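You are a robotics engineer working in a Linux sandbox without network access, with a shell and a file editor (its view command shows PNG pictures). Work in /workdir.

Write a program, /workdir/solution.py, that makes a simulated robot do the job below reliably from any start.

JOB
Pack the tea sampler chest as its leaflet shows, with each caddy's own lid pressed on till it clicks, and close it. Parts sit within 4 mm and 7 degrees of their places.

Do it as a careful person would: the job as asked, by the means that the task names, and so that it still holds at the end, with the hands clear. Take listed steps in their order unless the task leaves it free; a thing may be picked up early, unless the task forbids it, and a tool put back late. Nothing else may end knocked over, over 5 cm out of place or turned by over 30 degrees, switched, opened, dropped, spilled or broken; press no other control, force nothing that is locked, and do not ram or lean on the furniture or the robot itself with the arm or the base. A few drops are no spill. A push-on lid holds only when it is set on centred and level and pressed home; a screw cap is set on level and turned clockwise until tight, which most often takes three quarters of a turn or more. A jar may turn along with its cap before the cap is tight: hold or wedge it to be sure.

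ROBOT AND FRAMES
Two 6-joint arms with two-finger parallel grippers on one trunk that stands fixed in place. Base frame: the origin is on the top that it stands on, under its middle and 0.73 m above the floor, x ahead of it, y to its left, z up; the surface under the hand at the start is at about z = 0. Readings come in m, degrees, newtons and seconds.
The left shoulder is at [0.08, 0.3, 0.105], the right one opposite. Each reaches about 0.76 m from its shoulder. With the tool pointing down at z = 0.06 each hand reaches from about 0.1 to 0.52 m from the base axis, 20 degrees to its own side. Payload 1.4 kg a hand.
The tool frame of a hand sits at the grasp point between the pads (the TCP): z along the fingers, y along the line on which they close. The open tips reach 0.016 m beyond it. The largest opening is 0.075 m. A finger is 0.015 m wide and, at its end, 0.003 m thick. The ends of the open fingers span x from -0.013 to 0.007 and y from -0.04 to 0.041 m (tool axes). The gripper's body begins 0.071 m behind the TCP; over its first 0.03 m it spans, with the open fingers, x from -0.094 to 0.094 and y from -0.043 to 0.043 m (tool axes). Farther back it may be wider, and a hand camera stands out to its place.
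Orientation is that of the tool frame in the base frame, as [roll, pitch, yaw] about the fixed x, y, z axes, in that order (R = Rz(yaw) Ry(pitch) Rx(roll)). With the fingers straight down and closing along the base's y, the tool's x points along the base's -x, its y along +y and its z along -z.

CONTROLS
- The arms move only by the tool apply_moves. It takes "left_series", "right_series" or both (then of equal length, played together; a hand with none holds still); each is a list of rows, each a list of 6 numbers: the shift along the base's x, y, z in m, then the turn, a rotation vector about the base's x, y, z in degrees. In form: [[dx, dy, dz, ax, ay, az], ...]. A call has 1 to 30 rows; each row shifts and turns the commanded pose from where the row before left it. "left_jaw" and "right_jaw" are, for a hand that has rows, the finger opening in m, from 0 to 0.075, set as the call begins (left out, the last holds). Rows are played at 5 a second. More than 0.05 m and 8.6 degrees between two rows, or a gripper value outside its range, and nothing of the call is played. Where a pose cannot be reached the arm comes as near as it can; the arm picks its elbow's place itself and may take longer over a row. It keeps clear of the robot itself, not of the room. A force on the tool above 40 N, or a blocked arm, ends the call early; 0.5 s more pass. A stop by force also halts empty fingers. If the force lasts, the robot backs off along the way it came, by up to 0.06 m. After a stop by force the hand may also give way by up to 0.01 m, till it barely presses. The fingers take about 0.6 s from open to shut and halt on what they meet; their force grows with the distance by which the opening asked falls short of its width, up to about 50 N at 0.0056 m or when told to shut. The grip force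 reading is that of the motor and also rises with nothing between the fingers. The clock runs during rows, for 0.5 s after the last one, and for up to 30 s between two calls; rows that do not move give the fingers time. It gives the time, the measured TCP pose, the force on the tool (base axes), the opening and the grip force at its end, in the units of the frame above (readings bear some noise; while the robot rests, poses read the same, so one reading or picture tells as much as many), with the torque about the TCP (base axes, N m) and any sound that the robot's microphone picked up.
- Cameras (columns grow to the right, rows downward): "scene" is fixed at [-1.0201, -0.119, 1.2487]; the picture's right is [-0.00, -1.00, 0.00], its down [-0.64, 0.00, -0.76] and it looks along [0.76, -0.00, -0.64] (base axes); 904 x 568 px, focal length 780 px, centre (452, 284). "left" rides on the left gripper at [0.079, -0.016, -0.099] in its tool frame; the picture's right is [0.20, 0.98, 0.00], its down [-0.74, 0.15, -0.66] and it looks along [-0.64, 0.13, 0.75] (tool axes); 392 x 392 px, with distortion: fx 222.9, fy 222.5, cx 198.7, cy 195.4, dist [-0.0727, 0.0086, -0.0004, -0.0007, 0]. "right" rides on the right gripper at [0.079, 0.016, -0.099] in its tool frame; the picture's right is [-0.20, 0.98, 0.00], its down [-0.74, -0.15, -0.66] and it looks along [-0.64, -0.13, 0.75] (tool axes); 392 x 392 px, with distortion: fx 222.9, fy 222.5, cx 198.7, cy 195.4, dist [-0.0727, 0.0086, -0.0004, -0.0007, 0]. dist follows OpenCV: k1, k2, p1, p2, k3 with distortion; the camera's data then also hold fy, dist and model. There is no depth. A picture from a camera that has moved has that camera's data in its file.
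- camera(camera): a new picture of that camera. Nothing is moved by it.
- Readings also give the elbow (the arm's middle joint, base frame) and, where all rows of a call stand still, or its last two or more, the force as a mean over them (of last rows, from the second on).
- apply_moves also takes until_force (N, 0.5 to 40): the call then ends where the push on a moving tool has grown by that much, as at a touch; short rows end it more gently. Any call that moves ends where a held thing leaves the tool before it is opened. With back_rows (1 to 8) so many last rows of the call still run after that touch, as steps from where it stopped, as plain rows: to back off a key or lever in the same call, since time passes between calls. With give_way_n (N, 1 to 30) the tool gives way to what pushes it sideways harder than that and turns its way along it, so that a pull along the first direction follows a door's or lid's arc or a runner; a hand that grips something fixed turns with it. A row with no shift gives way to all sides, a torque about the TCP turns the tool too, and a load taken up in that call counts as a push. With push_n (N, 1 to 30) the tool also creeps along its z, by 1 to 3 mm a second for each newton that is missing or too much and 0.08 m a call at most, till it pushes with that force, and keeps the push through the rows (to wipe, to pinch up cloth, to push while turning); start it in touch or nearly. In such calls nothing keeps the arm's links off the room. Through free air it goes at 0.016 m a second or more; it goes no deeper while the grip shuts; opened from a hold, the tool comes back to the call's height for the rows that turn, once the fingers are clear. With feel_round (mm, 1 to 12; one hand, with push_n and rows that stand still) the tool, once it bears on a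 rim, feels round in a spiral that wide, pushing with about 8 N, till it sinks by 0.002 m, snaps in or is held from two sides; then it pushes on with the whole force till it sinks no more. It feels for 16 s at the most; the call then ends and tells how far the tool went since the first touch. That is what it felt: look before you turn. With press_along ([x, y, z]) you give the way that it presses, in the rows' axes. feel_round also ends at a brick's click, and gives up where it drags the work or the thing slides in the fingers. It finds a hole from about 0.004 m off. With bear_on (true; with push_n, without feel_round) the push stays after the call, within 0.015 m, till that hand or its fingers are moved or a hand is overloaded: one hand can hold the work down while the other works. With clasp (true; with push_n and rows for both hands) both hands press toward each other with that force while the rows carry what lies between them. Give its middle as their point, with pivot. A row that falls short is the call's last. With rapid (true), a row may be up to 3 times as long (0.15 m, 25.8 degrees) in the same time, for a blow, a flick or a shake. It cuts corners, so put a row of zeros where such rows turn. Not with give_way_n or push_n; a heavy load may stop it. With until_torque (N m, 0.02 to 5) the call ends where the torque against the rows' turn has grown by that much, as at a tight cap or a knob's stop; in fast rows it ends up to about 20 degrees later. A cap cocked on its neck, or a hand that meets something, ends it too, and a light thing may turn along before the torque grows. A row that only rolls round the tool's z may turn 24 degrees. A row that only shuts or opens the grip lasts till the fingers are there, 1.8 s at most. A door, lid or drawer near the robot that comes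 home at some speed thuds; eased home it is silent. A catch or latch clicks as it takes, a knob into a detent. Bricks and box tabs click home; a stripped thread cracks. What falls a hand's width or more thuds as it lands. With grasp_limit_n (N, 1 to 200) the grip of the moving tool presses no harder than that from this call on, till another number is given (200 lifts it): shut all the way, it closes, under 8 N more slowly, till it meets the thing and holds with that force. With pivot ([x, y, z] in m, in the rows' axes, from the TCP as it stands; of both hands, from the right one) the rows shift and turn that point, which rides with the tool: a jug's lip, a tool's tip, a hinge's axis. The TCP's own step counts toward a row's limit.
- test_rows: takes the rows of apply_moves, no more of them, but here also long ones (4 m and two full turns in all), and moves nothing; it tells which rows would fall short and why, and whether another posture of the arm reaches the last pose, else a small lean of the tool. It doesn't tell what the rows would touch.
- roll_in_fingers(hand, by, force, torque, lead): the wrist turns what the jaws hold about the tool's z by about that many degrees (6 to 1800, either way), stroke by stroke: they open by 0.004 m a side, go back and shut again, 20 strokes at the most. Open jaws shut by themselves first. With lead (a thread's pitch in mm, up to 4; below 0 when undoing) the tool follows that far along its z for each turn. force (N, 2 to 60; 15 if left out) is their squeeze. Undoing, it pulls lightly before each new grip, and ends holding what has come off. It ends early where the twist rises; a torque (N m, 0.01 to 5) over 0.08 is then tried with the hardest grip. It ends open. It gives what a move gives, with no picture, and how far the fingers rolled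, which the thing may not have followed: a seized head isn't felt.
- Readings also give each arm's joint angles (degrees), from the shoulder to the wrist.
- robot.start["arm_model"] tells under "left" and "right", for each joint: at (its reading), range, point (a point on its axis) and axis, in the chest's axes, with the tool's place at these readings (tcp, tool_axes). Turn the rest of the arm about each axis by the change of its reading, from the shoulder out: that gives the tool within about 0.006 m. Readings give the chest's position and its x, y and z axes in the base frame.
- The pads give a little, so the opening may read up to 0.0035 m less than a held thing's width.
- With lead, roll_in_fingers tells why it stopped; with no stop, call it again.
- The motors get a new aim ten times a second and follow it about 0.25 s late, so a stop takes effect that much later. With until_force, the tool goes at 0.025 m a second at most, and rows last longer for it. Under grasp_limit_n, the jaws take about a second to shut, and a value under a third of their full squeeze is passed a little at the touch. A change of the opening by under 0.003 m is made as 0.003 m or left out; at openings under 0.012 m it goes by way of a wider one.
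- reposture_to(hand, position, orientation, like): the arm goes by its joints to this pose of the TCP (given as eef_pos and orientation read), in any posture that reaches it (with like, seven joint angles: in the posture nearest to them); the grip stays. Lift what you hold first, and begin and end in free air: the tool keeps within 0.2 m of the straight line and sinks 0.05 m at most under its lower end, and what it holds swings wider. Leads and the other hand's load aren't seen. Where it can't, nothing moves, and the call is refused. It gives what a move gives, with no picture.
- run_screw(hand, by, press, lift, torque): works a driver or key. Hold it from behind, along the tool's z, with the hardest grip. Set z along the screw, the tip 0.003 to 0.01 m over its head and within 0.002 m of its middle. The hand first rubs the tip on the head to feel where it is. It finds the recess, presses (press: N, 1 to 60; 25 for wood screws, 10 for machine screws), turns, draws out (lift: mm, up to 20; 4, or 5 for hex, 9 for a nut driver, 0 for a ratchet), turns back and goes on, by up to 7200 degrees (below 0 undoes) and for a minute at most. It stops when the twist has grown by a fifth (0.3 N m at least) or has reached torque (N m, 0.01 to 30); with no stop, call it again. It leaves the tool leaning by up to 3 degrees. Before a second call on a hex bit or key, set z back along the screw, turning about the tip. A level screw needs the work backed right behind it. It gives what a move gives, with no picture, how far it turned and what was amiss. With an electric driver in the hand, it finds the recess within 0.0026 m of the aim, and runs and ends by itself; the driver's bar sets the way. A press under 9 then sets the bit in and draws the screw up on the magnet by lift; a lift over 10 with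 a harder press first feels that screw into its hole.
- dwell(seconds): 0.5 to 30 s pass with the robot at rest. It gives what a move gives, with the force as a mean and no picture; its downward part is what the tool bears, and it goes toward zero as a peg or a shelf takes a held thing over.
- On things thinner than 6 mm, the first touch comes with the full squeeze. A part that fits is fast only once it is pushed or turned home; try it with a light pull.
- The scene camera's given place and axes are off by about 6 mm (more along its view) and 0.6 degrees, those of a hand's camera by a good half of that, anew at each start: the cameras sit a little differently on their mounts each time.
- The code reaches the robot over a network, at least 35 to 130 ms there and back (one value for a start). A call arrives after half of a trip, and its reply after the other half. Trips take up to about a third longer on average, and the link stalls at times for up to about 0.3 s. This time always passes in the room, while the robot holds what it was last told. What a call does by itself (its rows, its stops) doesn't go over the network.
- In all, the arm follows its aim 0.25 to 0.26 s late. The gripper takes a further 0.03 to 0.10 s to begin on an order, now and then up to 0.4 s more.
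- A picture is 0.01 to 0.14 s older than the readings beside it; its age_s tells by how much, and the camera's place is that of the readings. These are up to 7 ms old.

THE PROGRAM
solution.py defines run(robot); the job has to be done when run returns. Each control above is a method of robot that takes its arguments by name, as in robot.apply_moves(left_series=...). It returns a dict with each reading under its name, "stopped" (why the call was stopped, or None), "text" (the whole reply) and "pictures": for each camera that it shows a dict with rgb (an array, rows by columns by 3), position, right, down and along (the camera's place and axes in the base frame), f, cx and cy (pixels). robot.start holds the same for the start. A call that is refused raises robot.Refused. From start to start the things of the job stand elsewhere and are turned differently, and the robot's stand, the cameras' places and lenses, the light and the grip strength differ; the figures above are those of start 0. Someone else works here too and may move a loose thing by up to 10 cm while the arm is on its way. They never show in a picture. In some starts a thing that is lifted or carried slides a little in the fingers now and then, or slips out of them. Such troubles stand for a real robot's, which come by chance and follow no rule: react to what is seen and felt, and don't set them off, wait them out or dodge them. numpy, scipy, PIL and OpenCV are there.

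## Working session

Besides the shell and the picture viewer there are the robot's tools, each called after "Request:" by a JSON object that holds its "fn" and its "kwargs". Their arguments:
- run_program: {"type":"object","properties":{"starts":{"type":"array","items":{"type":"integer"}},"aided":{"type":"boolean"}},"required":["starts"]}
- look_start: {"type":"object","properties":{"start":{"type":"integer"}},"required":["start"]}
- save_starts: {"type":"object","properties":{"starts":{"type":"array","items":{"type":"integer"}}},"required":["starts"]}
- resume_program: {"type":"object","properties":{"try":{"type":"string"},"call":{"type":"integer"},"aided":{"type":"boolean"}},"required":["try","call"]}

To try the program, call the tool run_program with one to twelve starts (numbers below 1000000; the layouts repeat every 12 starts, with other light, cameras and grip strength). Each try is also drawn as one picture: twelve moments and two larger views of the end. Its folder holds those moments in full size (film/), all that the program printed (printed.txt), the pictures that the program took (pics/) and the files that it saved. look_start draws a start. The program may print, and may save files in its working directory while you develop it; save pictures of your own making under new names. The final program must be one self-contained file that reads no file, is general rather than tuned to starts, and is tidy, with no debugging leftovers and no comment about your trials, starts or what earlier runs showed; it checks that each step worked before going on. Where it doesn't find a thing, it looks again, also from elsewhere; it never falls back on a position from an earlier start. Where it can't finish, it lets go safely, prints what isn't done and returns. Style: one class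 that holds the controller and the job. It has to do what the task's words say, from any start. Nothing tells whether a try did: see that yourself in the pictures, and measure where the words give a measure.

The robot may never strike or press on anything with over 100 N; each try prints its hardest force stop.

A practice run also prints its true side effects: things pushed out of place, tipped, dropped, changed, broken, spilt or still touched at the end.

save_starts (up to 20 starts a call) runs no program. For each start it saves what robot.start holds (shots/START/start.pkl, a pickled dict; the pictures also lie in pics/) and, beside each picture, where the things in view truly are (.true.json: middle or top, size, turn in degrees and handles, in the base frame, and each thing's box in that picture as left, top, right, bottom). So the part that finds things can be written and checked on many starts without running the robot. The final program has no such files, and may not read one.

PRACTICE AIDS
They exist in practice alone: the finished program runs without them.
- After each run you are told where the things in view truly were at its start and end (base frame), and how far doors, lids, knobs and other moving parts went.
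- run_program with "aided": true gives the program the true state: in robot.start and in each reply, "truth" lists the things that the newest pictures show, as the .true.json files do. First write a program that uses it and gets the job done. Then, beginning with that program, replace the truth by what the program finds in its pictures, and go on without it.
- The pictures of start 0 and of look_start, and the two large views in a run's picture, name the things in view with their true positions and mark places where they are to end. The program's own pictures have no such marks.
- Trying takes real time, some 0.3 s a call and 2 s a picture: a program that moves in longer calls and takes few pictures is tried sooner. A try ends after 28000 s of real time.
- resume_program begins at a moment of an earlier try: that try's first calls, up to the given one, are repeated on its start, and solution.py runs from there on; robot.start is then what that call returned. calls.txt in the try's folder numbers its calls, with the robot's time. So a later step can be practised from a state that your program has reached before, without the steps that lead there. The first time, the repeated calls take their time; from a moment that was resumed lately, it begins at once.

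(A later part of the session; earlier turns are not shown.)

```bash
cd /workdir && sed -n 330,680p packer.py
```

```text
    def leaned(self, arm, pose):
        """The pose, with the fingers pointed away from the arm's foot as far as the joints need."""
        outward = pose[:2, 3] - arm.foot
        axis = np.array([outward[1], -outward[0], 0]) / norm(outward)
        choices = [self.pose(cv2.Rodrigues(axis * lean * DEG)[0] @ pose[:3, :3], pose[:3, 3])
                   for lean in range(0, 64, 3)]
        return max(choices, key=lambda choice: min(self.margin(arm, choice), 2 * DEG))

    def raised(self, pose, height):
        return self.flat(z=height) @ pose

    def aloft(self, arm, pose):
        """The pose, raised and leaned till the fingers and what they hold are above all things."""
        points = self.carry(self.in_hand(arm), arm.held.shape.hulls[0]) if arm.held else [[0, 0, 0.016]]
        for _ in range(4):
            lack = TRAVEL_HEIGHT - self.carry(pose, points)[:, 2].min()
            if lack > 2 * MM:
                pose = self.leaned(arm, self.raised(pose, lack))
        return pose

    def travel(self, arm, goal, **options):
        """Takes the tool over all things to a pose; nearer to the arm's foot if that leaves more room."""
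        other = self.left if arm is self.right else self.right
        if not other.parked:
            self.park(other)
        arm.parked, start = False, self.tool(arm)
        step = self.difference(goal, start)
        if norm(step[:2]) < 0.012 and norm(step[3:]) < 10 * DEG:
            return self.move(arm, goal, **options)
        first, last = self.aloft(arm, start), self.aloft(arm, goal)
        inner = [self.post(arm, np.clip(azimuth, *SWEEP[arm.side]), np.clip(radius, 0.18, 0.28), 0.12)
                 for azimuth, radius in (self.bearing(arm, first), self.bearing(arm, last))]
        points, swings = self.hand_points(arm.gap), []
        for stops in ([first, last], [first, inner[0], last], [first, inner[1], last], [first, *inner, last]):
            swings.append([joints for leg in zip(stops, stops[1:]) for joints in self.swing(arm, *leg)])
        swing = max(swings, key=lambda swing: min(
            [0.005] + [self.room(self.tool(arm, joints), points, self.fixtures) for joints in swing[1:-1]]))
        path = self.line(arm, start, first) if first is not start else []
        path += swing + (self.line(arm, last, goal) if last is not goal else [])
        return self.follow(arm, path, **options)

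    def park(self, arm):
        other = self.left if arm is self.right else self.right
        was_parked, other.parked = other.parked, True
        self.travel(arm, self.post(arm, *PARKED[arm.side]))
        arm.parked, other.parked = True, was_parked

    def post(self, arm, azimuth, radius, height, turn=0):
        """A pose over the table, by its direction (degrees, to the arm's inner side) from the foot."""
        azimuth, turn = arm.sign * azimuth * DEG, arm.sign * turn * DEG
        place = arm.foot + radius * np.array([np.cos(azimuth), np.sin(azimuth)])
        tilt = np.arctan2(*-(self.in_hand(arm)[::2, 2][:2])) if arm.held else 0.0
        return self.aloft(arm, self.leaned(arm, self.hand_pose([*place, height], azimuth + turn, tilt)))

    def set_jaw(self, arm, opening, force=200):
        self.take_readings(self.robot.apply_moves(**{
            arm.side + '_series': [[0.0] * 6] * 3, arm.side + '_jaw': opening, 'grasp_limit_n': force}))

    # ------------------------------------------------------------------ shapes

    @staticmethod
    def edge(start, end, out, cue, rounding=None, spacing=3.5):
        """Sample points along an edge, as rows: point, tangent, outward side, rounding, cue.

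        An edge with a rounding, even of zero, counts only where it is part of the outline.
        """
        start, span = np.array(start, float), np.subtract(end, start)
        count = max(1, round(norm(span) / spacing - 0.7))
        rest = np.r_[span / norm(span), out / norm(out), -1 if rounding is None else rounding * MM, cue]
        points = start + np.outer(np.arange(1, count + 1) / (count + 1), span)
        return np.c_[points * MM, np.tile(rest, (count, 1))]

    def arc(self, radius, height, out, cue, rounding=None):
        """A quarter of a level circle; out gives the radial and the upward part."""
        rows = []
        for angle in np.arange(5, 90, 10) * DEG:
            radial, along = self.turn(2, angle).T[:2]
            point = radius * radial + [0, 0, height]
            rows.append(self.edge(point - along, point + along, out[0] * radial + [0, 0, out[1]],
                                  cue, rounding))
        return np.vstack(rows)

    def block(self, x, y, bottom, top, cue, rounding=0.0):
        """A quarter of the outline of an upright block with these half widths."""
        x, y, bottom, top = x - rounding, y - rounding, bottom + rounding, top - rounding
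        rows = [self.edge((x, y, bottom), (x, y, top), (1, 1, 0), cue, rounding)]
        for z, up in ((bottom, -1), (top, 1)):
            rows += [self.edge((0, y, z), (x, y, z), (0, 1, up), cue, rounding),
                     self.edge((x, 0, z), (x, y, z), (1, 0, up), cue, rounding)]
        return np.vstack(rows)

    @staticmethod
    def solid(points):
        """The planes that bound the hull of these points."""
        return np.unique(ConvexHull(np.multiply(points, MM)).equations.round(7), axis=0)

    def shape(self, edges, boxes, drums=()):
        """A thing that is symmetric in x and y, from the edges and boxes of one quarter."""
        flips = [(x, y) for x in (1, -1) for y in (1, -1)]
        edges = np.vstack([np.vstack(edges) * ([x, y, 1] * 3 + [1, 1]) for x, y in flips])
        corners = {frozenset((x * i, y * j, k) for i in (x0 or -x1, x1) for j in (y0 or -y1, y1) for k in z)
                   for x0, x1, y0, y1, *z in boxes for x, y in flips}
        hulls = [sorted(points) for points in corners]
        hulls += [[(radius * np.cos(angle), radius * np.sin(angle), k)
                   for angle in np.arange(12) * np.pi / 6 for k in z] for radius, *z in drums]
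        return SimpleNamespace(edges=edges, solids=[self.solid(points) for points in hulls],
                               hulls=[np.vstack(hulls) * MM], size=np.vstack(hulls).max(0) * MM)

    def chest_shape(self):
        """A dark box with a pale liner, whose slots take the dividers."""
        x, y, top, rim, floor, slot = D['lx'], D['ly'], 40, D['rim'], D['floor'], D['slot']
        in_x, in_y = x - D['t'], y - D['t']
        edges = [self.block(85, 59.5, 0, rim, DARK),
                 self.edge((x, slot, top), (x, in_y, top), (1, 0, 0), PALE),
                 self.edge((in_x, slot, top), (in_x, in_y, top), (-1, 0, 0), PALE),
                 self.edge((in_x, slot, floor), (in_x, in_y, floor), (0, 0, -1), PALE, spacing=7),
                 self.edge((in_x, slot, floor), (in_x, slot, top), (0, -1, 0), PALE),
                 self.edge((in_x, slot, top), (x, slot, top), (0, -1, 0), PALE)]
        for first, last, side in ((0, 25.5 - slot, 1), (in_x, 25.5 + slot, -1)):
            edges += [self.edge((first, y, top), (last, y, top), (0, 1, 0), PALE),
                      self.edge((first, in_y, top), (last, in_y, top), (0, -1, 0), PALE),
                      self.edge((first, in_y, floor), (last, in_y, floor), (0, 0, -1), PALE, spacing=7),
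                      self.edge((last, in_y, floor), (last, in_y, top), (side, 0, 0), PALE),
                      self.edge((last, in_y, top), (last, y, top), (side, 0, 0), PALE)]
        return self.shape(edges, [(x, 85, 0, 59.5, 0, rim), (0, 85, y, 59.5, 0, rim),
                                  (0, 85, 0, 59.5, 0, floor), (in_x, x, slot, y, floor, top),
                                  (0, 25.5 - slot, in_y, y, floor, top),
                                  (25.5 + slot, x, in_y, y, floor, top)])

    def divider_shape(self, x):
        """A board on edge with this half length; the long one has two notches in its top."""
        y, top, notch = D['dt'], D['dh'], D['notch']
        spans = [(0, x)] if x < 60 else [(0, 25.5 - notch), (x, 25.5 + notch)]
        edges = [self.edge((x, -y, top), (x, y, top), (1, 0, 0), PALE, spacing=1.5)]
        for first, last in spans:
            edges += [self.edge((first, y, top), (last, y, top), (0, 1, 0), PALE, spacing=2.5),
                      self.edge((last, -y, top), (last, y, top), (last - first, 0, 0), PALE, spacing=1.5)]
        edges += [self.edge((x, y, 0), (x, y, top), (1, 1, 0), STEP, 0),
                  self.edge((notch, y, 0), (x, y, 0), (0, 1, -1), STEP, 0, spacing=5)]
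        return self.shape(edges, [(0, x, 0, y, 0, top)])

    def caddy_shape(self):
        """A square tin with a framed label on each side and a round neck."""
        half, body, frame, low, high = D['cw'], D['ch'], D['lw'], D['l0'], D['l1']
        label = np.vstack([self.edge((half, frame, low), (half, frame, high), (0, 1, 0), LINE),
                           self.edge((half, 0, low), (half, frame, low), (0, 0, -1), LINE),
                           self.edge((half, 0, high), (half, frame, high), (0, 0, 1), LINE)])
        edges = [self.block(half, half, 0, body, PAINT, D['cr']), self.arc(D['fr'], D['nh'], (1, 0), STEP),
                 label, label[:, [1, 0, 2, 4, 3, 5, 7, 6, 8, 9, 10]]]
        return self.shape(edges, [(0, half, 0, frame + 1, low - 1, high + 1), (0, frame + 1, 0, half, low - 1, high + 1),
                                  (0, half - 1.5, 0, half - 1.5, 1.5, body - 1)], [(D['nr'], body - 1, D['nh'])])

    def lid_shape(self):
        """A round cap with a thin ring on its top."""
        radius, top, rounding = D['cap'], D['caph'], D['capr']
        edges = [self.arc(radius - rounding, top - rounding, (1, 1), PAINT, rounding),
                 self.arc(radius, 0, (1, -1), PAINT, 0), self.arc(D['ring'], top, (1, 0), LINE),
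                 self.edge((0, 0, 0), (0, 0, top), (1, 1, 0), PAINT, radius)]
        return self.shape(edges, [], [(radius - 0.5, 0, top)])

    def cover_shape(self):
        """A dark frame with two windows and a handle on the bar between them."""
        x, y, top, in_x, in_y, bar, wall = D['vx'], D['vy'], D['vh'], D['wx'], D['wy'], D['bar'], D['vw']
        edges = [self.block(x, y, 0, top, DARK),
                 self.edge((0, in_y, top), (in_x, in_y, top), (0, -1, 0), STEP),
                 self.edge((0, bar, top), (in_x, bar, top), (0, 1, 0), STEP),
                 self.edge((in_x, bar, top), (in_x, in_y, top), (-1, 0, 0), STEP),
                 self.edge((0, y - wall, 0), (x - wall, y - wall, 0), (0, -1, -1), DARK, 0),
                 self.edge((x - wall, 0, 0), (x - wall, y - wall, 0), (-1, 0, -1), DARK, 0),
                 self.block(D['hx'], D['hy'], top, D['hh'], STEP, 1.0)]
        return self.shape(edges, [(x - wall, x, 0, y, 0, top), (0, x, y - wall, y, 0, top), (0, x, 0, bar, top - 5, top),
                                  (in_x, x, 0, y, top - 5, top), (0, x, in_y, y, top - 5, top),
                                  (0, D['hx'] - 0.5, 0, D['hy'] - 0.5, top, D['hh'] - 0.5)])

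    def jaws_shape(self, gap):
        """The two fingers and the gripper's body in the tool frame."""
        y, tip = gap / MM / 2 + D['fg'], D['fz']
        inner_tip, inner_root = (-D['f0'], y, tip - 3), (-D['f0'] - 53 * D['fs'], y + D['fi'], tip - 56)
        outer_tip, outer_bend = (D['f1'], y + D['ft'], tip - 2), (D['fn'], y + D['fo'], -11.5)
        edges = np.vstack([self.edge(inner_tip, inner_root, (-1, -1, 1), DARK, spacing=2),
                           self.edge(outer_tip, outer_bend, (0, 1, 0), DARK, spacing=1.5),
                           self.edge((D['f1'], y, tip), (D['f1'], y + D['ft'], tip), (0, 0, 1), DARK, spacing=1),
                           self.edge((-D['f0'], y, tip), (D['f1'], y, tip), (0, -1, 1), DARK, spacing=2)])
        finger = np.array([inner_tip, inner_root, outer_tip, outer_bend, (-5.5, y, tip), (5.5, y, tip),
                           (5.5, y, -46), (-8.7, y + 36, -46), (-47, y + 36, -46)])
        body = [(x, side, z) for x in (-60, 8) for side in (-94, 94) for z in (-110, -62)]
        return SimpleNamespace(edges=np.vstack([edges, edges * ([1, -1, 1] * 3 + [1, 1])]),
                               hulls=[finger * MM, finger * [1, -1, 1] * MM],
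                               solids=[self.solid(points) for points in (finger, finger * [1, -1, 1], body)])

    # ------------------------------------------------------------------ what is known

    def add_unknowns(self, values, spread):
        slot = slice(len(self.state), len(self.state) + len(values))
        self.state = np.r_[self.state, values]
        self.covariance = np.pad(self.covariance, (0, len(values)))
        self.covariance[slot, slot] = np.diag(np.square(spread))
        return slot

    def add_thing(self, name, kind, shape, colour='black'):
        tint = np.log(PAINTS[colour] / TABLE)
        thing = SimpleNamespace(name=name, kind=kind, shape=shape, colour=colour, parent=None, base=None,
                                rest=5 * MM if kind == 'divider' else 0.0, handhold=17 * MM if name == 'short divider' else 0.0,
                                tint=tint - 0.7 * tint.mean(), slot=self.add_unknowns(np.zeros(6), np.zeros(6)))
        self.things.append(thing)
        return thing

    def frame(self, owner, state=None):
        """The pose of a thing or of an arm's tool; that of the table for None."""
        state = self.state if state is None else state
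        if owner is None:
            return np.eye(4)
        if hasattr(owner, 'joints'):
            return self.tool(owner, calibration=state[owner.slot])
        return self.frame(owner.parent, state) @ owner.base @ self.motion(state[owner.slot])

    def attach(self, thing, parent, base, spread):
        """Notes that a thing has this pose on a parent, give or take spread (mm and degrees)."""
        thing.parent, thing.base = parent, base
        self.state[thing.slot] = self.covariance[thing.slot] = self.covariance[:, thing.slot] = 0
        self.loosen(thing, spread)

    def loosen(self, thing, spread):
        self.covariance[thing.slot, thing.slot] += self.variance(spread)

    @staticmethod
    def variance(spread):
        return np.diag(np.square(spread * MM_DEG))

    def camera_pose(self, arm, state=None):
        state = self.state if state is None else state
        return self.frame(arm, state) @ self.mount(arm, state[arm.slot])

    def seen_from(self, arm, thing, state=None):
        """A thing's pose in the frame of an arm's camera."""
        return inv(self.camera_pose(arm, state)) @ self.frame(thing, state)

    def sensitivity(self, arm, thing, state):
        """How a thing's pose before the camera changes with each unknown."""
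        result, here = np.zeros((6, len(state))), inv(self.seen_from(arm, thing, state))
        indices, owner = set(np.r_[arm.slot]), thing
        while owner is not None:
            indices.update(np.r_[owner.slot])
            owner = getattr(owner, 'parent', None)
        for index in indices:
            changed = state.copy()
            changed[index] += 1e-5
            step = here @ self.seen_from(arm, thing, changed) / 1e-5
            result[:, index] = np.r_[step[:3, 3], step[2, 1], step[0, 2], step[1, 0]]
        return result

    def absorb(self, arm, thing, fit):
        """Updates all unknowns by a fitted pose, as an iterated Kalman filter."""
        state = self.state
        for _ in range(3):
            rows = self.sensitivity(arm, thing, state)
            miss = self.vector(inv(self.seen_from(arm, thing, state)) @ fit.pose) + rows @ (state - self.state)
            shared = self.covariance @ rows.T
            weight = inv(np.eye(6) + fit.information @ (rows @ shared + self.variance(KINDS[thing.kind].error)))
            state = self.state + shared @ weight @ (fit.information @ miss - fit.slope)
            if norm(miss[3:]) < DEG and norm(miss[:3]) < 4 * MM:
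                break
        self.state = state
        self.covariance -= shared @ weight @ fit.information @ shared.T
        self.covariance = (self.covariance + self.covariance.T) / 2

    # ------------------------------------------------------------------ pictures

    def take_picture(self, arm):
        picture = self.robot.camera(camera=arm.side)['pictures'][arm.side]
        kept = 0.9 * np.exp(-norm(arm.joints - arm.last_look) / (25 * DEG))
        arm.last_look, local = arm.joints, slice(arm.slot.stop - 6, arm.slot.stop)
        self.state[local] *= kept
        self.covariance[local] *= kept
        self.covariance[:, local] *= kept
        self.covariance[local, local] += (1 - kept**2) * np.diag(CALIBRATION_SPREAD[-6:]**2)
        arm = SimpleNamespace(**vars(arm))
        jaws = SimpleNamespace(kind='jaws', shape=self.jaws_shape(arm.gap), tint=np.ones(3),
                               parent=arm, base=np.eye(4), slot=self.nothing)
        return SimpleNamespace(arm=arm, jaws=jaws, lens=picture['dist'], surfaces=None,
                               rgb=cv2.GaussianBlur(picture['rgb'].astype(np.float32), (0, 0), 0.6),
                               focal=np.array([picture['f'], picture['fy']]),
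                               centre=np.array([picture['cx'], picture['cy']]) - 0.5)

    @staticmethod
    def project(view, points):
        depth = np.maximum(points[..., 2], 1e-3)
        x, y = points[..., 0] / depth, points[..., 1] / depth
        square = np.minimum(x * x + y * y, 4)
        k1, k2, p1, p2, _ = view.lens
        scale = 1 + k1 * square + k2 * square**2 + 2 * p1 * y + 2 * p2 * x
        return np.stack([x * scale + p2 * square, y * scale + p1 * square], -1) * view.focal + view.centre

    @staticmethod
    def inside(view, pixels):
        return ((pixels > 3) & (pixels < np.array(view.rgb.shape[1::-1]) - 4)).all(-1)

    @staticmethod
    def sample(view, pixels):
        return cv2.remap(view.rgb, pixels.astype(np.float32), None, cv2.INTER_CUBIC,
                         borderMode=cv2.BORDER_REPLICATE).clip(0)

    @staticmethod
    def placed_solids(shape, pose, margin):
        return [planes @ inv(pose) - [0, 0, 0, margin] for planes in shape.solids]

    @staticmethod
    def rides_on(thing, holder):
        while thing is not None and thing is not holder:
            thing = getattr(thing, 'parent', None)
        return thing is not None

    def assembly(self, thing):
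        """The shape of a thing with what rides on it: dividers add their edges, all else only hides."""
        edges, solids = [thing.shape.edges], list(thing.shape.solids)
        for rider in self.things:
            if self.rides_on(rider.parent, thing):
                pose, rows = inv(self.frame(thing)) @ self.frame(rider), rider.shape.edges
                solids += self.placed_solids(rider.shape, pose, 0 if rider.kind == 'divider' else MM)
                if rider.kind == 'divider':
                    directions = rows[:, 3:9] @ np.kron(np.eye(2), pose[:3, :3].T)
                    edges.append(np.c_[self.carry(pose, rows[:, :3]), directions, rows[:, 9:]])
        return SimpleNamespace(edges=np.vstack(edges), solids=solids)

    def obstacles(self, view, thing):
        """The solids, in the camera's frame, that may hide a thing."""
        solids, camera = [], self.camera_pose(view.arm)
        for other in self.things + [view.jaws]:
            if other.base is not None and not self.rides_on(other, thing):
                solids += self.placed_solids(other.shape, inv(camera) @ self.frame(other),
                                             2 * MM if other is view.jaws else 0.5 * MM)
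        if thing.kind == 'divider' and thing.parent is None:
            solids.append(np.array([[0, 0, 1, -RACK_HEIGHT]]) @ camera)
        return solids

    @staticmethod
    def hidden(points, solids):
        """Which points have a solid between themselves and the camera."""
        planes = np.vstack(solids)
        firsts = np.cumsum([0] + [len(solid) for solid in solids[:-1]])
        slopes = points @ planes[:, :3].T + 1e-12
        crossings = -planes[:, 3] / slopes
        entries = np.maximum.reduceat(np.where(slopes < 0, crossings, 0).clip(0), firsts, axis=1)
        exits = np.minimum.reduceat(np.where(slopes > 0, crossings, 1).clip(None, 1), firsts, axis=1)
        return (entries < exits).any(1)

    def visible_edges(self, view, shape, pose, obstacles):
        """A shape's edge points that the picture shows, with their tangents, outward normals and cues."""
        edges, rotation = shape.edges, pose[:3, :3]
        points, tangents = self.carry(pose, edges[:, :3]), edges[:, 3:6] @ rotation.T
        normals = np.cross(tangents, points)
```

```bash
cd /workdir && sed -n 680,1010p packer.py
```

```text
        normals = np.cross(tangents, points)
        normals /= norm(normals, axis=1)[:, None]
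        facing = (normals * (edges[:, 6:9] @ rotation.T)).sum(1)
        normals *= np.sign(facing)[:, None]
        points += edges[:, 9:10].clip(0) * normals
        least = np.where(edges[:, 9] >= 0, 0.707, np.where(edges[:, 10] == LINE, 0.3, 0.15))
        shown = (abs(facing) > least) & self.inside(view, self.project(view, points))
        solids = obstacles + self.placed_solids(shape, pose, -0.2 * MM)
        if solids:
            shown[shown] = ~self.hidden(points[shown], solids)
        return points[shown], tangents[shown], normals[shown], edges[shown, 10].astype(int)

    def find_edges(self, view, shape, tint, pose, obstacles, reach):
        """Searches across each visible edge, reach pixels to either side.

        Returns how far outside of the model each was found, how that changes with the pose,
        and how clear it is.
        """
        points, tangents, normals, cues = self.visible_edges(view, shape, pose, obstacles)
        if not len(points):
            return np.zeros(0), np.zeros((0, 6)), np.zeros(0)
        pixels = self.project(view, points)
        lens = np.stack([self.project(view, points + step) - pixels for step in 1e-5 * np.eye(3)], -1) / 1e-5
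        along = np.einsum('nij,nj->ni', lens, tangents)
        along /= norm(along, axis=1)[:, None]
        across = along[:, ::-1] * [-1, 1]
        across *= np.sign(np.einsum('ni,nij,nj->n', across, lens, normals))[:, None]
        steps = np.arange(-reach - 2.5, reach + 2.6, 0.5)
        grid = pixels[:, None] + steps[:, None] * across[:, None]
        profile = sum(self.sample(view, grid + side * along[:, None]) for side in (-1.3, 0, 1.3)) / 3

        fall, level = profile[:, 3:-5] - profile[:, 5:-3], profile[:, 4:-4]
        ridge = (level - (profile[:, :-8] + profile[:, 8:]) / 2) / 2
        strength = norm(np.where(cues[:, None, None] == LINE, ridge, fall), axis=2) / 3**0.5
        wanted = np.array([np.ones(3), -np.ones(3), tint])[cues.clip(0, PAINT)]
        change = fall / (level + 10)
        agreement = np.einsum('nsc,nc->ns', change, wanted) / (norm(change, axis=2) * norm(wanted, axis=1)[:, None] + 1e-9)
        clarity = strength * np.where(cues[:, None] > PAINT, 1, (1.5 * agreement - 0.3).clip(0, 1))
        before, middle, after = strength[:, :-2], strength[:, 1:-1], strength[:, 2:]
        clarity = clarity[:, 1:-1] * (middle >= before) * (middle >= after)
        best = np.arange(len(points)), np.argmax(clarity * np.exp(-0.5 * (steps[5:-5] / reach)**2), 1)
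        offsets = steps[5:-5][best[1]] + 0.25 * (before - after)[best] / np.minimum((before - 2 * middle + after)[best], -1e-6)
        offsets -= 0.22 * np.sign(fall[:, 1:-1].sum(2)[best]) * (cues != LINE)

        gradients = np.einsum('ni,nij->nj', across, lens) @ pose[:3, :3]
        rows = np.c_[gradients, np.cross(self.carry(inv(pose), points), gradients)]
        weights = np.minimum(clarity[best] / 8, 1) * (clarity[best] > 1.8) * ((cues <= PAINT) | (reach < 6))
        return np.where(weights > 0, offsets, 0), rows, weights

    def fit_pose(self, view, thing, start, covariance, reaches):
        """Fits a thing's pose before the camera to the picture, from a start of this covariance."""
        pose, prior = start, inv(covariance)
        shape, obstacles = self.assembly(thing), self.obstacles(view, thing)
        for reach in reaches:
            offsets, rows, clarity = self.find_edges(view, shape, thing.tint, pose, obstacles, reach)
            rows[:, 5] *= thing.kind != 'lid'
            drift, step = self.vector(inv(start) @ pose), np.zeros(6)
            for softness in (0.5, 0.3, 0.2, 0.2):
                misses = offsets - rows @ step
                weighted = rows.T * clarity / (1 + (misses / (softness * reach))**2) / (0.25 * reach)**2
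                step = np.linalg.solve(weighted @ rows + prior, weighted @ offsets - prior @ drift)
            pose = pose @ self.motion(step)
        misses = offsets - rows @ step
        matched = (clarity > 0) & (abs(misses) < 0.9)
        level = rows[:, :2] / (norm(rows[:, :3], axis=1)[:, None] + 1e-9)
        share = eigh(level[matched].T @ level[matched] + np.eye(2), level.T @ level + np.eye(2))[0][0]
        evidence = np.where(matched, clarity, -1) @ norm(rows[:, :3], axis=1) * 3.5 * MM
        return SimpleNamespace(view=view, pose=pose, information=weighted @ rows, slope=-weighted @ misses,
                               matched=matched.sum(), share=share, evidence=evidence)

    # ------------------------------------------------------------------ finding things

    def uncovered(self, view, thing):
        """The pixels that show neither the gripper nor a known thing other than this one."""
        mask = np.ones(view.rgb.shape[:2], np.uint8)
        mask[int(0.75 * len(mask)):] = 0
        for other in self.things + [view.jaws]:
            if other.base is not None and not self.rides_on(other, thing):
                for hull in other.shape.hulls:
                    points = self.carry(self.seen_from(view.arm, other), hull)
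                    if points[:, 2].min() > 0.02:
                        cv2.fillConvexPoly(mask, cv2.convexHull(self.project(view, points).astype(np.int32)), 0)
        return cv2.erode(mask, np.ones((7, 7)))

    def surface(self, view, name):
        """The pixels whose colour is nearest to that of the named surface."""
        if view.surfaces is None:
            def tone(rgb):
                logs = np.log(rgb + 10)
                return logs - 0.65 * logs.mean(-1, keepdims=True)
            tones, palette = tone(view.rgb), tone(np.array(list(SURFACES.values()), np.float32))
            for _ in range(2):
                view.surfaces = norm(tones[:, :, None] - palette, axis=3).argmin(2)
                table = view.surfaces[:len(tones) * 2 // 3] < 2
                if table.mean() > 0.1:
                    tones = tones - np.median(tones[:len(table)][table], axis=0) + palette[0]
        return np.array([key.startswith(name) for key in SURFACES])[view.surfaces]

    def from_above(self, view, image, places, level):
        """What an image of this view shows at places on a level; zero far from the camera."""
        points = self.carry(inv(self.camera_pose(view.arm)), np.dstack([places, np.full(places.shape[:2], level)]))
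        pixels = self.project(view, points).astype(np.float32)
        return cv2.remap(image.astype(np.float32), pixels, None, cv2.INTER_LINEAR) * (norm(points, axis=2) < 0.45)

    @staticmethod
    def grid(half, cell):
        return cell * np.dstack(np.meshgrid(*[np.arange(-half, half + 1)] * 2))

    def match(self, mark, plan, yaws, cell):
        """How well a plan fits a map of marks at each place, and at which of the yaws it does best."""
        plan, scores = np.array(plan) * [MM, MM, MM, 1], []
        places = self.grid(int(norm(plan[0, :2]) / cell) + 1, cell)
        for yaw in yaws:
            signs = np.zeros(places.shape[:2])
            for *sizes, middle, sign in plan:
                signs[(abs(places @ self.turn(2, yaw)[:2, :2] - [0, middle]) < sizes).all(2)] = sign
            template = (signs > 0) / (signs > 0).sum() - (signs < 0) / (signs < 0).sum()
            scores.append(cv2.filter2D(mark, -1, template, borderType=cv2.BORDER_CONSTANT))
        return np.max(scores, 0), np.array(yaws)[np.argmax(scores, 0)]

    def match_packed(self, view, places, cell):
        """How well the colours of the packed caddies fit the chest at each place, and at which yaw."""
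        shown, yaws = self.uncovered(view, self.chest), np.arange(0, 360, 4) * DEG
        scores = np.zeros((len(yaws), *places.shape[:2]), np.float32)
        for colour, caddy in self.caddies.items():
            if caddy.parent is self.chest:
                mark = cv2.blur(self.from_above(view, self.surface(view, colour) * shown, places, 0.055), (22, 22))
                for score, yaw in zip(scores, yaws):
                    shift = self.turn(2, yaw)[1::-1, :2] @ CELLS[colour] * MM / cell
                    score += np.roll(mark, -shift.round().astype(int), (0, 1)) / 4
        return scores.max(0), yaws[scores.argmax(0)]

    def peaks(self, scores, yaws, places, height):
        """The poses at the best few places of a map of scores."""
        found = []
        while len(found) < 4 and scores.max() > 0.12:
            best = np.unravel_index(scores.argmax(), scores.shape)
            found.append(self.flat(*places[best], height, yaws[best]))
            scores[norm(places - places[best], axis=2) < 0.025] = 0
        return found

    def proposals(self, view, thing):
        """Table poses at which a view from above looks most like the thing."""
        kind, camera, cell = KINDS[thing.kind], self.camera_pose(view.arm), 2 * MM
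        places = camera[:2, 3] + 0.12 * camera[:2, 2] / norm(camera[:2, 2]) + self.grid(150, cell)
        marked = view.rgb.mean(2) if kind.mark == 'ridge' else self.surface(view, kind.mark or thing.colour)
        mark, shown, paper = (self.from_above(view, image, places, kind.level * MM)
                              for image in (marked, self.uncovered(view, thing), self.surface(view, 'paper')))
        if kind.mark == 'ridge':
            mark = cv2.morphologyEx(np.log(mark + 10), cv2.MORPH_TOPHAT, np.ones((5, 5))).clip(0, 0.25) / 0.25
        mark = np.where(shown > 0.5, mark, 0.3 if kind.mark else 0) * (cv2.blur(paper * shown, (45, 45)) < 0.3)
        yaws = np.arange(-90, 90, 4) * DEG if kind.mark else [0.0]
        found = self.peaks(*self.match(cv2.GaussianBlur(mark, (0, 0), 1), kind.plan, yaws, cell), places, thing.rest)
        if thing is self.chest:
            return found + self.peaks(*self.match_packed(view, places, cell), places, 0)[:2]
        if thing.kind == 'caddy':
            return [pose @ self.flat(yaw=turn * DEG) for pose in found for turn in range(0, 90, 18)]
        if thing.kind == 'divider':
            racked = [self.frame(other) for other in self.dividers if other.parent is None and other.base is not None]
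            return [pose @ self.flat(y=groove * RACK_PITCH) for pose in racked[:1] + found[:3] for groove in range(-2, 3)]
        return found

    def uncertainty(self, arm, thing):
        """The covariance of a thing's pose before the camera."""
        rows = self.sensitivity(arm, thing, self.state)
        return rows @ self.covariance @ rows.T + self.variance(KINDS[thing.kind].error)

    def nearest_turn(self, thing, pose, reference):
        """Of the poses in which the thing looks the same, that nearest to a reference."""
        step = 2 * np.pi / KINDS[thing.kind].turns
        return pose @ self.flat(yaw=step * round(self.yaw_of(inv(pose) @ reference) / step))

    def track(self, view, thing):
        """Refines a thing's pose from a picture.  Tells whether it shows where it is expected."""
        slack = SLIPPING if thing is view.arm.held else RESTING if thing.parent is None else SEATED
        start, covariance = self.seen_from(view.arm, thing), self.uncertainty(view.arm, thing)
        narrow, wide = (self.fit_pose(view, thing, start, covariance + self.variance(slack), reaches)
                        for reaches in ((3, 2, 2), (10, 7, 5, 3, 2, 2)))
        fit = wide if wide.matched > 1.05 * narrow.matched else narrow
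        if fit.matched < 20 or fit.share < 0.5:
            return False
        if not self.agrees(fit, start, covariance):
            self.loosen(thing, slack)
        self.absorb(view.arm, thing, fit)
        return True

    def agrees(self, fit, expected, covariance):
        pull = fit.information @ self.vector(inv(expected) @ fit.pose) - fit.slope
        pull = np.linalg.solve(np.eye(6) + fit.information @ covariance, pull)
        return pull @ covariance @ pull < 18

    def best_fit(self, view, thing):
        """The most convincing fit of a thing anywhere on the table in this picture, or None."""
        camera, fits = self.camera_pose(view.arm), []
        probe = SimpleNamespace(**{**vars(thing), 'parent': None, 'slot': self.nothing})
        for probe.base in self.proposals(view, thing):
            covariance = self.uncertainty(view.arm, probe) + self.variance(RESTING * [2, 2, 1, 1, 1, 2])
            start = inv(camera) @ (probe.base if thing.base is None
                                   else self.nearest_turn(thing, probe.base, self.frame(thing)))
            reaches = (6, 4, 3, 2, 2) if thing.kind == 'divider' else (16, 11, 7, 4, 3, 2, 2)
            fits.append(self.fit_pose(view, thing, start, covariance, reaches))
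        fits = [fit for fit in fits if fit.share > 0.5 and fit.evidence > KINDS[thing.kind].proof]
        return max(fits, key=lambda fit: fit.evidence, default=None)

    def search(self, views, thing):
        """Seeks a thing all over some pictures.  Tells whether it was found."""
        fits = [fit for fit in (self.best_fit(view, thing) for view in views) if fit]
        if not fits:
            return False
        fit = max(fits, key=lambda fit: fit.evidence)
        arm = fit.view.arm
        if thing.base is None or not self.agrees(fit, self.seen_from(arm, thing), self.uncertainty(arm, thing)):
            pose = self.camera_pose(arm) @ fit.pose
            self.attach(thing, None, self.flat(*pose[:2, 3], thing.rest, self.yaw_of(pose)), RESTING * [10, 10, 1, 1, 1, 5])
        self.absorb(arm, thing, fit)
        return True

    def find_leaflet(self, views):
        """The pose of the middle of the leaflet's foot, with y to its back; None if it is not seen."""
        cell = 5 * MM
        places, votes = [0.4, 0] + self.grid(110, cell), 0
        for view in views:
            table = self.surface(view, 'table') | self.surface(view, 'shade')
            ballot = (self.surface(view, 'paper') - table * 1.0) * self.uncovered(view, None)
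            votes = votes + self.from_above(view, ballot, places, 0)
        scores, yaws = self.match(votes.clip(-1, 1), LEAFLET_PLAN, np.arange(-180, 0, 2) * DEG, cell)
        best = np.unravel_index(scores.argmax(), scores.shape)
        return self.flat(*places[best], 0, yaws[best]) if scores[best] > 0.3 else None

    def plate_side(self, view):
        """Positive if the chest's brass plate is on the side noted as -y, negative if on the other."""
        pose = self.seen_from(view.arm, self.chest)
        side = -np.sign(pose[:3, 1] @ pose[:3, 3])
        spots = np.array([(x, side * 59.5, z) for x in range(-72, 73, 4) for z in (11, 21)])
        points = self.carry(pose, spots * MM)
        pixels = self.project(view, points)
        shown = self.inside(view, pixels) & ~self.hidden(points, self.obstacles(view, self.chest))
        light = np.log(self.sample(view, pixels[None])[0, :, 1] + 10)
        plate, wood = light[shown & (abs(spots[:, 0]) < 29)], light[shown & (abs(spots[:, 0]) > 37)]
        if min(len(plate), len(wood)) < 8:
            return 0.0
        return -side * (np.median(plate) - np.median(wood) - 0.22)

    # ------------------------------------------------------------------ looking round

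    def bearing(self, arm, pose):
        """A pose's direction (degrees, to the arm's inner side) and distance from the arm's foot."""
        x, y = pose[:2, 3] - arm.foot
        return arm.sign * np.arctan2(y, x) / DEG, np.hypot(x, y)

    def look_from(self, arm, pose):
        self.travel(arm, pose)
        return self.take_picture(arm)

    def sight(self, view, thing):
        """Finds a thing in a picture, where it is expected or elsewhere."""
        if thing is self.chest and view.arm.held is self.cover:
            if sum(self.track(view, part) for part in (thing, *self.lids.values())) > 1:
                return True
        return thing.base is not None and self.track(view, thing) or self.search([view], thing)

    def locate(self, thing, arm=None):
        """Looks for a thing: round where it was last seen, then all over the table."""
        posts = [(self.arms[side], *post) for side in SURVEY for post in SURVEY[side]]
        if arm and thing.base is not None:
            azimuth, radius = self.bearing(arm, self.frame(thing))
            posts = [(arm, np.clip(azimuth + aside, *SWEEP[arm.side]), np.clip(radius - back, 0.16, 0.34), turn)
                     for aside, back, turn in ((0, 0.02, 0), (-15, 0.05, 30), (15, 0.05, -30))] + posts
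        posts += [(*post[:3], turn) for turn in (-45, 45) for post in posts[-10:]]
        for looker, azimuth, radius, turn in posts:
            if not (arm and arm.held and looker is not arm):
                if self.sight(self.look_from(looker, self.post(looker, azimuth, radius, 0.14, turn)), thing):
                    return
        raise RuntimeError(f'the {thing.name} cannot be found')

    def calibrate_camera(self, arm):
        """Finds how the camera sits on its mount, by the fingers at two openings."""
        for opening in (0.03, 0.07):
            view = self.take_picture(arm)
            self.track(view, view.jaws)
            self.set_jaw(arm, opening)

    def study_chest(self):
        """Looks at the chest from several sides, which calibrates the arm, and finds its front."""
        arm, front = self.right, 0.0
        for back, turn, height, tilt in CHEST_VIEWS:
            chest = self.frame(self.chest)
            across = chest[:3, 1] * np.sign(chest[:2, 1] @ (chest[:2, 3] - arm.foot))
            azimuth = self.bearing(arm, chest)[0] * DEG
            yaw = np.arctan2(across[1], across[0]) if turn is None else azimuth + turn * DEG
            view = self.look_from(arm, self.leaned(arm, self.hand_pose(
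                chest[:3, 3] - back * across + [0, 0, height], yaw, tilt * DEG)))
            if not self.sight(view, self.chest):
                self.locate(self.chest, arm)
            elif turn is None:
                front += self.plate_side(view)
        if front < 0:
            self.attach(self.chest, None, self.frame(self.chest) @ self.flat(yaw=np.pi), RESTING)

    def survey(self):
        """Calibrates the arms and notes where everything stands."""
        self.calibrate_camera(self.left)
        self.park(self.left)
        self.calibrate_camera(self.right)
        self.locate(self.chest)
        self.study_chest()
        views = [self.look_from(self.right, self.post(self.right, azimuth, radius, 0.14, turn))
                 for azimuth, radius, turn in SURVEY['right']]
        missing = [thing for thing in self.things[1:] if not self.search(views, thing)]
        leaflet = self.find_leaflet(views)
        if leaflet is not None:
            lean = self.motion([0, 0, 0, -LEAFLET_LEAN, 0, 0])
            self.fixtures += [self.box((-215, 215), (0, 300), (0, 300)) @ inv(leaflet @ lean),
                              self.box((-900, 900), (WALL_BEHIND, 900), (0, 900)) @ inv(leaflet)]
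        if any(thing.kind == 'caddy' for thing in missing):
            views = [self.look_from(self.left, self.post(self.left, azimuth, radius, 0.14, turn))
                     for azimuth, radius, turn in SURVEY['left']]
            missing = [thing for thing in missing if not self.search(views, thing)]
        for thing in missing:
            self.locate(thing)
        for divider in self.dividers:
            self.fixtures.append(self.box((-90, 90), (-20, 20), (-5, 9)) @ inv(self.frame(divider)))

    # ------------------------------------------------------------------ room for the hand

    def box(self, xs, ys, zs):
        return self.solid([(x, y, z) for x in xs for y in ys for z in zs])

    @staticmethod
    def hand_points(opening):
        """Points over the fingers, the gripper and the wrist in the tool frame, and the room each needs."""
```

```bash
cd /workdir && sed -n 1010,1325p packer.py
```

```text
        """Points over the fingers, the gripper and the wrist in the tool frame, and the room each needs."""
        points = []
        for z in np.r_[15, 12:-47:-4]:
            front = np.interp(-z, [-15, -12, 46], [5.5, 8.8, 64])
            thickness = np.interp(-z, [-13, 11.5, 46], [3.4, 9.25, 36])
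            points += [(x, side * (opening / MM / 2 - 0.5 + y), z, max(0, -z / 12))
                       for x in np.linspace(-front, 7, 4) for y in (0, thickness) for side in (-1, 1)]
        points += [(x, y, z, 6) for x in np.linspace(-94, 10, 6) for y in (-46, -15, 15, 46) for z in (-71, -105)]
        points += [(x, y, z, 4) for x, z in ((95, -85), (79, -99), (110, -103)) for y in (-38, -13, 13, 38)]
        points += [(70 * np.cos(angle) - 44, 70 * np.sin(angle), -140, 6) for angle in np.arange(12) * 30 * DEG]
        return np.array(points) * MM

    def surroundings(self, arm, *left_out):
        """The solids that an arm has to keep clear of."""
        other = self.left if arm is self.right else self.right
        solids = self.fixtures + [self.box((-100, 100), (-100, 100), (-250, 15)) @ inv(self.post(other, *PARKED[other.side]))]
        for thing in self.things:
            if thing.base is not None and not any(thing is spared for spared in left_out):
                solids += self.placed_solids(thing.shape, self.frame(thing), 0)
        return solids

    def room(self, pose, points, solids):
        """How far points of the hand stay from the solids; negative if they reach into one."""
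        planes, firsts = np.vstack(solids), np.cumsum([0] + [len(solid) for solid in solids[:-1]])
        distances = self.carry(pose, points[:, :3]) @ planes[:, :3].T + planes[:, 3]
        return (np.maximum.reduceat(distances, firsts, axis=1).min(1) - points[:, 3]).min()

    def ease(self, arm, pose, lift, points, solids):
        """A score for working at a pose and straight above it."""
        margin = min(self.margin(arm, pose), self.margin(arm, self.raised(pose, lift))) / DEG
        if margin < 1:
            return OUT_OF_REACH + margin
        room = min(self.room(self.raised(pose, height), points, solids) for height in (0, lift)) / MM
        twist = abs(self.solve(arm, pose)[4:]) @ [0.1, 0.02] / DEG
        return min(margin, 6) + 2 * min(room, 8) + 10 * min(room + 2, 0) - twist

    def best_turn(self, arm, thing, pose, grasp, opening, solids):
        """Of a thing's like turns at a pose, that which suits a grasp best, and its score."""
        kind, points = KINDS[thing.kind], self.hand_points(opening)
        turns = [self.flat(yaw=2 * np.pi * step / kind.turns) for step in range(kind.turns)]
        scores = [self.ease(arm, pose @ turn @ grasp, kind.lift, points, solids) for turn in turns]
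        return turns[np.argmax(scores)], max(scores)

    def plan(self, arm, thing, source, target, steepest):
        """The easiest grasp for taking a thing from one pose to another, or None."""
        kind, solids, ways = KINDS[thing.kind], self.surroundings(arm, thing), []
        for tilt in range(0, steepest + 1, 5):
            corner = 7 * MM * (np.cos(tilt * DEG) + abs(np.sin(tilt * DEG)) - 1)
            grasp = self.hand_pose([thing.handhold, 0, kind.pinch + corner], 0, tilt * DEG) @ self.flat(z=-PINCH)
            turn, taking = self.best_turn(arm, thing, source, grasp, kind.opening, solids)
            leaving = self.best_turn(arm, thing, target, grasp, kind.width, solids)[1]
            if min(taking, leaving) > -20:
                ways.append(SimpleNamespace(grasp=grasp, turn=turn, tilt=tilt, score=taking + leaving - 0.4 * tilt))
        return max(ways, key=lambda way: way.score, default=None)

    # ------------------------------------------------------------------ taking and leaving

    def gripping(self, arm, thing):
        return abs(arm.gap - KINDS[thing.kind].width + 1.5 * MM) < 2.4 * MM + 0.02 * arm.gap

    def take(self, arm, thing, target, steepest):
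        """Takes a thing so that it can be put at a target.  Tells whether the hand holds it."""
        kind = KINDS[thing.kind]
        for _ in range(4):
            way = self.plan(arm, thing, self.frame(thing), target, steepest)
            if way is None:
                return False
            hover = self.raised(self.frame(thing) @ way.turn @ way.grasp, kind.hover)
            self.travel(arm, hover, **{arm.side + '_jaw': kind.opening})
            if not self.sight(self.take_picture(arm), thing):
                self.locate(thing, arm)
            goal = self.frame(thing) @ way.turn @ way.grasp
            miss = self.difference(self.raised(goal, kind.hover), self.tool(arm))
            if norm(miss[:3]) < 10 * MM and norm(miss[3:]) < 8 * DEG:
                break
        else:
            return False
        self.move(arm, self.raised(goal, kind.hover * 0.8), 0.008)
        self.move(arm, goal, 0.008)
        if thing.kind != 'divider' and not self.track(self.take_picture(arm), thing):
            self.move(arm, self.raised(goal, kind.hover))
            return False
        for _ in range(3):
            goal = self.frame(thing) @ way.turn @ way.grasp
            miss = self.difference(goal, self.tool(arm))
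            if norm(miss[:3]) > 1.6 * MM or norm(miss[3:]) > 1.2 * DEG:
                self.move(arm, goal, 0.004)
        self.set_jaw(arm, 0.0, kind.force)
        if not self.gripping(arm, thing):
            self.set_jaw(arm, kind.opening)
            self.move(arm, self.raised(goal, kind.hover))
            return False
        offset = self.vector(way.grasp @ inv(self.tool(arm)) @ self.frame(thing) @ way.turn)
        self.attach(thing, arm, inv(way.grasp) @ self.motion(offset * [1, 0, 1, 0, 1, 0]), GRIPPED)
        arm.held = thing
        self.move(arm, self.raised(self.tool(arm), kind.lift), 0.008)
        return True

    def in_hand(self, arm):
        return inv(self.tool(arm)) @ self.frame(arm.held)

    def bring(self, arm, holder, seat):
        """Carries the held thing over its seat on a holder.  Returns the seat, turned to suit."""
        thing = arm.held
        kind = KINDS[thing.kind]
        for _ in range(4):
            grasp = inv(self.in_hand(arm))
            seat = seat @ self.best_turn(arm, thing, self.frame(holder) @ seat, grasp, kind.width,
                                         self.surroundings(arm, thing))[0]
            self.travel(arm, self.raised(self.frame(holder) @ seat @ grasp, kind.lift))
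            view = self.take_picture(arm)
            self.track(view, thing)
            if holder and not self.sight(view, self.chest):
                self.locate(self.chest, arm)
            if holder and holder is not self.chest:
                self.track(view, holder)
            if norm(self.misfit(thing, holder, seat)[:2]) < 8:
                break
        return seat

    def misfit(self, thing, holder, seat):
        """A thing's shift and turn from its seat on a holder, in mm and degrees in the seat's axes."""
        pose = self.frame(thing)
        return self.vector(inv(self.nearest_turn(thing, self.frame(holder) @ seat, pose)) @ pose) / MM_DEG

    def guide(self, arm, holder, seat, *waypoints, sway=(0, 0), touching=True):
        """Leads the held thing through offsets from its seat, and returns its misfit.

        A waypoint gives the rows to take, x, y and z in mm, and roll and pitch in degrees.
        Swaying in x and y lets edges that catch slip into place.
        """
        origin, grasp = self.frame(holder) @ seat, inv(self.in_hand(arm))
        last, path = self.misfit(arm.held, holder, seat), []
        for rows, *offset in waypoints:
            offset = np.r_[offset, np.zeros(6 - len(offset))]
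            for step in np.linspace(last, offset, rows + 1)[1:]:
                step[:2] += sway * np.sin(2 * np.pi * len(path) / np.array([8, 6]))
                path.append(self.solve(arm, origin @ self.motion(step * MM_DEG) @ grasp))
            last = offset
        self.follow(arm, path, touching)
        return self.misfit(arm.held, holder, seat)

    def line_up(self, arm, holder, seat, *offset):
        """Holds the thing at an offset from its seat, takes a close look, and corrects the pose."""
        self.guide(arm, holder, seat, (6, *offset), touching=False)
        view = self.take_picture(arm)
        lids = self.lids.values() if arm.held is self.cover else ()
        for thing in (arm.held, self.chest, *lids) + ((holder,) if holder is not self.chest else ()):
            self.track(view, thing)
        for _ in range(3):
            if norm(self.misfit(arm.held, holder, seat)[:2] - offset[:2]) > 1.3:
                self.guide(arm, holder, seat, (4, *offset), touching=False)

    def slot_in(self, arm, chest, seat):
        """Puts the held divider in: one end first, then against that wall, then level and down."""
        half = arm.held.shape.size[0] / MM
        pose, grasp = self.raised(self.frame(chest) @ seat, 0.04), inv(self.in_hand(arm))
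        end = max((1, -1), key=lambda end: self.margin(arm, pose @ self.motion([0, 0, 0, 0, 0.1 * end, 0]) @ grasp))
        pitch = end * 5.5 / half / DEG
        self.line_up(arm, chest, seat, -1.5 * end, 0, 44, 0, pitch)
        self.guide(arm, chest, seat, (28, -1.5 * end, 0, 25, 0, pitch), sway=(0, 1.5))
        self.guide(arm, chest, seat, (4, 5 * end, 0, 25, 0, pitch), (2, 5 * end, 0, 25, 0, pitch),
                   (10, 4 * end, 0, 18, 0, 0))
        if half < 60:
            self.guide(arm, chest, seat, (4, 0, 0, 17), (20, 0, 0, 8), sway=(4, 0))
        return self.guide(arm, chest, seat, (8, 0, 0, -5))[2] < 2 and self.leave(arm, chest, seat)

    def stand_in(self, arm, chest, seat):
        """Lowers the held caddy into its cell."""
        self.line_up(arm, chest, seat, 0, 0, 40)
        if self.guide(arm, chest, seat, (2, 0, 0, 38), (20, 0, 0, 24), sway=(1, 1))[2] > 29:
            return False
        return self.guide(arm, chest, seat, (10, 0, 0, 2))[2] < 6.5 and self.leave(arm, chest, seat)

    def push(self, arm, pose, force):
        """Presses down at a pose.  The joints are led past it as far as they give, so the tool stays upright."""
        joints = self.solve(arm, pose)
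        give = -force * self.jacobian(arm, joints)[2] / STIFFNESS
        self.follow(arm, [joints + give * share for share in (0.2, 0.4, 0.6, 0.8, 0.9, 1, 1)], touching=True)

    def press(self, arm, pose, forces):
        """Presses harder and harder till a lid clicks, and eases off.  Tells whether it did."""
        for force in forces:
            if 'snap' not in self.heard:
                self.push(arm, pose, force)
        self.move(arm, self.raised(pose, -MM), touching=True)
        return 'snap' in self.heard

    def press_on(self, arm, caddy, seat):
        """Sets the held lid on its caddy and presses it home: in the grip, or else with the fingertips."""
        self.line_up(arm, caddy, seat, 0, 0, 13)
        self.heard, lid = '', arm.held
        self.guide(arm, caddy, seat, (2, 0, 0, 12), (12, 0, 0, 4), sway=(0.8, 0.8))
        if self.guide(arm, caddy, seat, (5, 0, 0, -1))[2] > 4:
            return False
        pose = self.frame(caddy) @ seat @ inv(self.in_hand(arm))
        clicked = self.press(arm, pose, (12, 18))
        self.release(arm, caddy, seat)
        if not clicked:
            pose[:3, 3] = self.carry(self.frame(lid), [0, 0, lid.shape.size[2]]) - 0.016 * pose[:3, 2]
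            self.set_jaw(arm, 0.0, 20)
            self.move(arm, pose, 0.004, touching=True)
            clicked = self.press(arm, pose, (12, 18, 25, 33))
            self.move(arm, self.raised(pose, 0.03))
        return clicked

    def close_over(self, arm, chest, seat):
        """Slides the held chest lid over the caddies and the liner."""
        self.line_up(arm, chest, seat, 0, 0, 38)
        self.guide(arm, chest, seat, (10, 0, 0, 15), touching=False)
        self.guide(arm, chest, seat, (24, 0, 0, 2), sway=(1.5, 1.5))
        return self.guide(arm, chest, seat, (8, 0, 0, -5))[2] < 2.5 and self.leave(arm, chest, seat)

    def release(self, arm, holder, seat):
        """Leaves the held thing in its seat, and takes the fingers up, out of the way."""
        thing = arm.held
        kind = KINDS[thing.kind]
        self.attach(thing, holder, self.nearest_turn(thing, seat, inv(self.frame(holder)) @ self.frame(thing)), RELEASED)
        arm.held = None
        self.move(arm, self.tool(arm), touching=True)
        self.set_jaw(arm, kind.width + kind.slack)
        self.move(arm, self.raised(self.tool(arm), kind.hover), 0.008)

    def leave(self, arm, holder, seat):
        """Lets go of the held thing, and looks whether it sits in its place."""
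        thing = arm.held
        self.release(arm, holder, seat)
        view = self.take_picture(arm)
        self.track(view, self.chest)
        if not self.track(view, thing):
            raise RuntimeError(f'the {thing.name} is not seated')
        return True

    # ------------------------------------------------------------------ the job

    def relay(self, thing, target):
        """Moves a thing to a free spot from which the right hand can take it to a target."""
        kind, source, ways = KINDS[thing.kind], self.frame(thing), []
        solids, outline = self.surroundings(self.right, thing), np.c_[thing.shape.edges[::5, :3], np.zeros(len(thing.shape.edges[::5]))]
        for azimuth in np.arange(-40, 75, 8) * DEG:
            for radius in (0.26, 0.3, 0.34, 0.38, 0.42):
                place = self.right.foot + radius * np.array([np.cos(azimuth), np.sin(azimuth)])
                spot, distance = self.flat(*place, 0, azimuth - 20 * DEG), norm(place - source[:2, 3])
                room = self.room(spot, outline, solids)
                onward = distance < 0.3 and room > 0.015 and self.plan(self.right, thing, spot, target, kind.steepest)
                for arm in self.arms.values() if onward else ():
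                    way = self.plan(arm, thing, source, spot, 45)
                    if way:
                        ways.append((way.score + onward.score + 200 * min(room, 0.04) - 30 * distance, arm, spot))
        if not ways:
            raise RuntimeError(f'the {thing.name} is out of reach')
        _, arm, spot = max(ways, key=lambda way: way[0])
        if self.take(arm, thing, spot, 45):
            self.guide(arm, None, self.bring(arm, None, spot), (14, 0, 0, -4))
            self.release(arm, None, spot)
            self.sight(self.take_picture(arm), thing)

    def attempt(self, thing, holder, seat, method):
        """One try at taking a thing and putting it in its seat.  Tells whether it sits there."""
        arm, kind, target = self.right, KINDS[thing.kind], self.frame(holder) @ seat
        if not arm.held:
            if not self.plan(arm, thing, self.frame(thing), target, kind.steepest):
                self.relay(thing, target)
                return False
            if not self.take(arm, thing, target, kind.steepest):
                return False
            self.mark('took ' + thing.name)
        if method(arm, holder, self.bring(arm, holder, seat)):
            return True
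        if arm.held:
            self.move(arm, self.raised(self.tool(arm), kind.lift * 0.6))
            self.loosen(thing, SLIPPING)
        return False

    def install(self, thing, holder, seat, method):
        """Puts a thing in its seat by a method, and fetches it again if it is lost on the way."""
        for _ in range(7):
            try:
                if self.attempt(thing, holder, seat, method):
                    return
            except LookupError as loss:
                print(loss)
                self.mark('lost ' + thing.name)
                arm = self.left if self.right.parked else self.right
                self.set_jaw(arm, 0.07)
                self.locate(thing, arm)
        raise RuntimeError(f'the {thing.name} does not go into its place')

    def steps(self):
        """The leaflet's steps, as (thing, holder, seat, method)."""
        chest, floor = self.chest, 6 * MM
        yield self.dividers[0], chest, self.flat(z=floor), self.slot_in
        for divider, x in zip(self.dividers[1:], (25.5, -25.5)):
            yield divider, chest, self.flat(x * MM, 0, floor, np.pi / 2), self.slot_in
        for colour in self.order:
            yield self.caddies[colour], chest, self.flat(*np.multiply(CELLS[colour], MM), floor), self.stand_in
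        for colour in CELLS:
            yield self.lids[colour], self.caddies[colour], self.flat(z=46.5 * MM), self.press_on
        yield self.cover, chest, self.flat(z=30 * MM), self.close_over

    def pack(self):
        if not self.done:
            self.survey()
            self.order = sorted(CELLS, key=lambda colour: self.bearing(self.right, self.frame(self.caddies[colour]))[1])
            self.done = 1
            self.mark('surveyed')
        for number, step in enumerate(self.steps(), 1):
            if number >= self.done:
                self.install(*step)
                self.done += 1
                self.mark(f'done {number}')
        self.move(self.right, self.raised(self.tool(self.right), 0.02))
```

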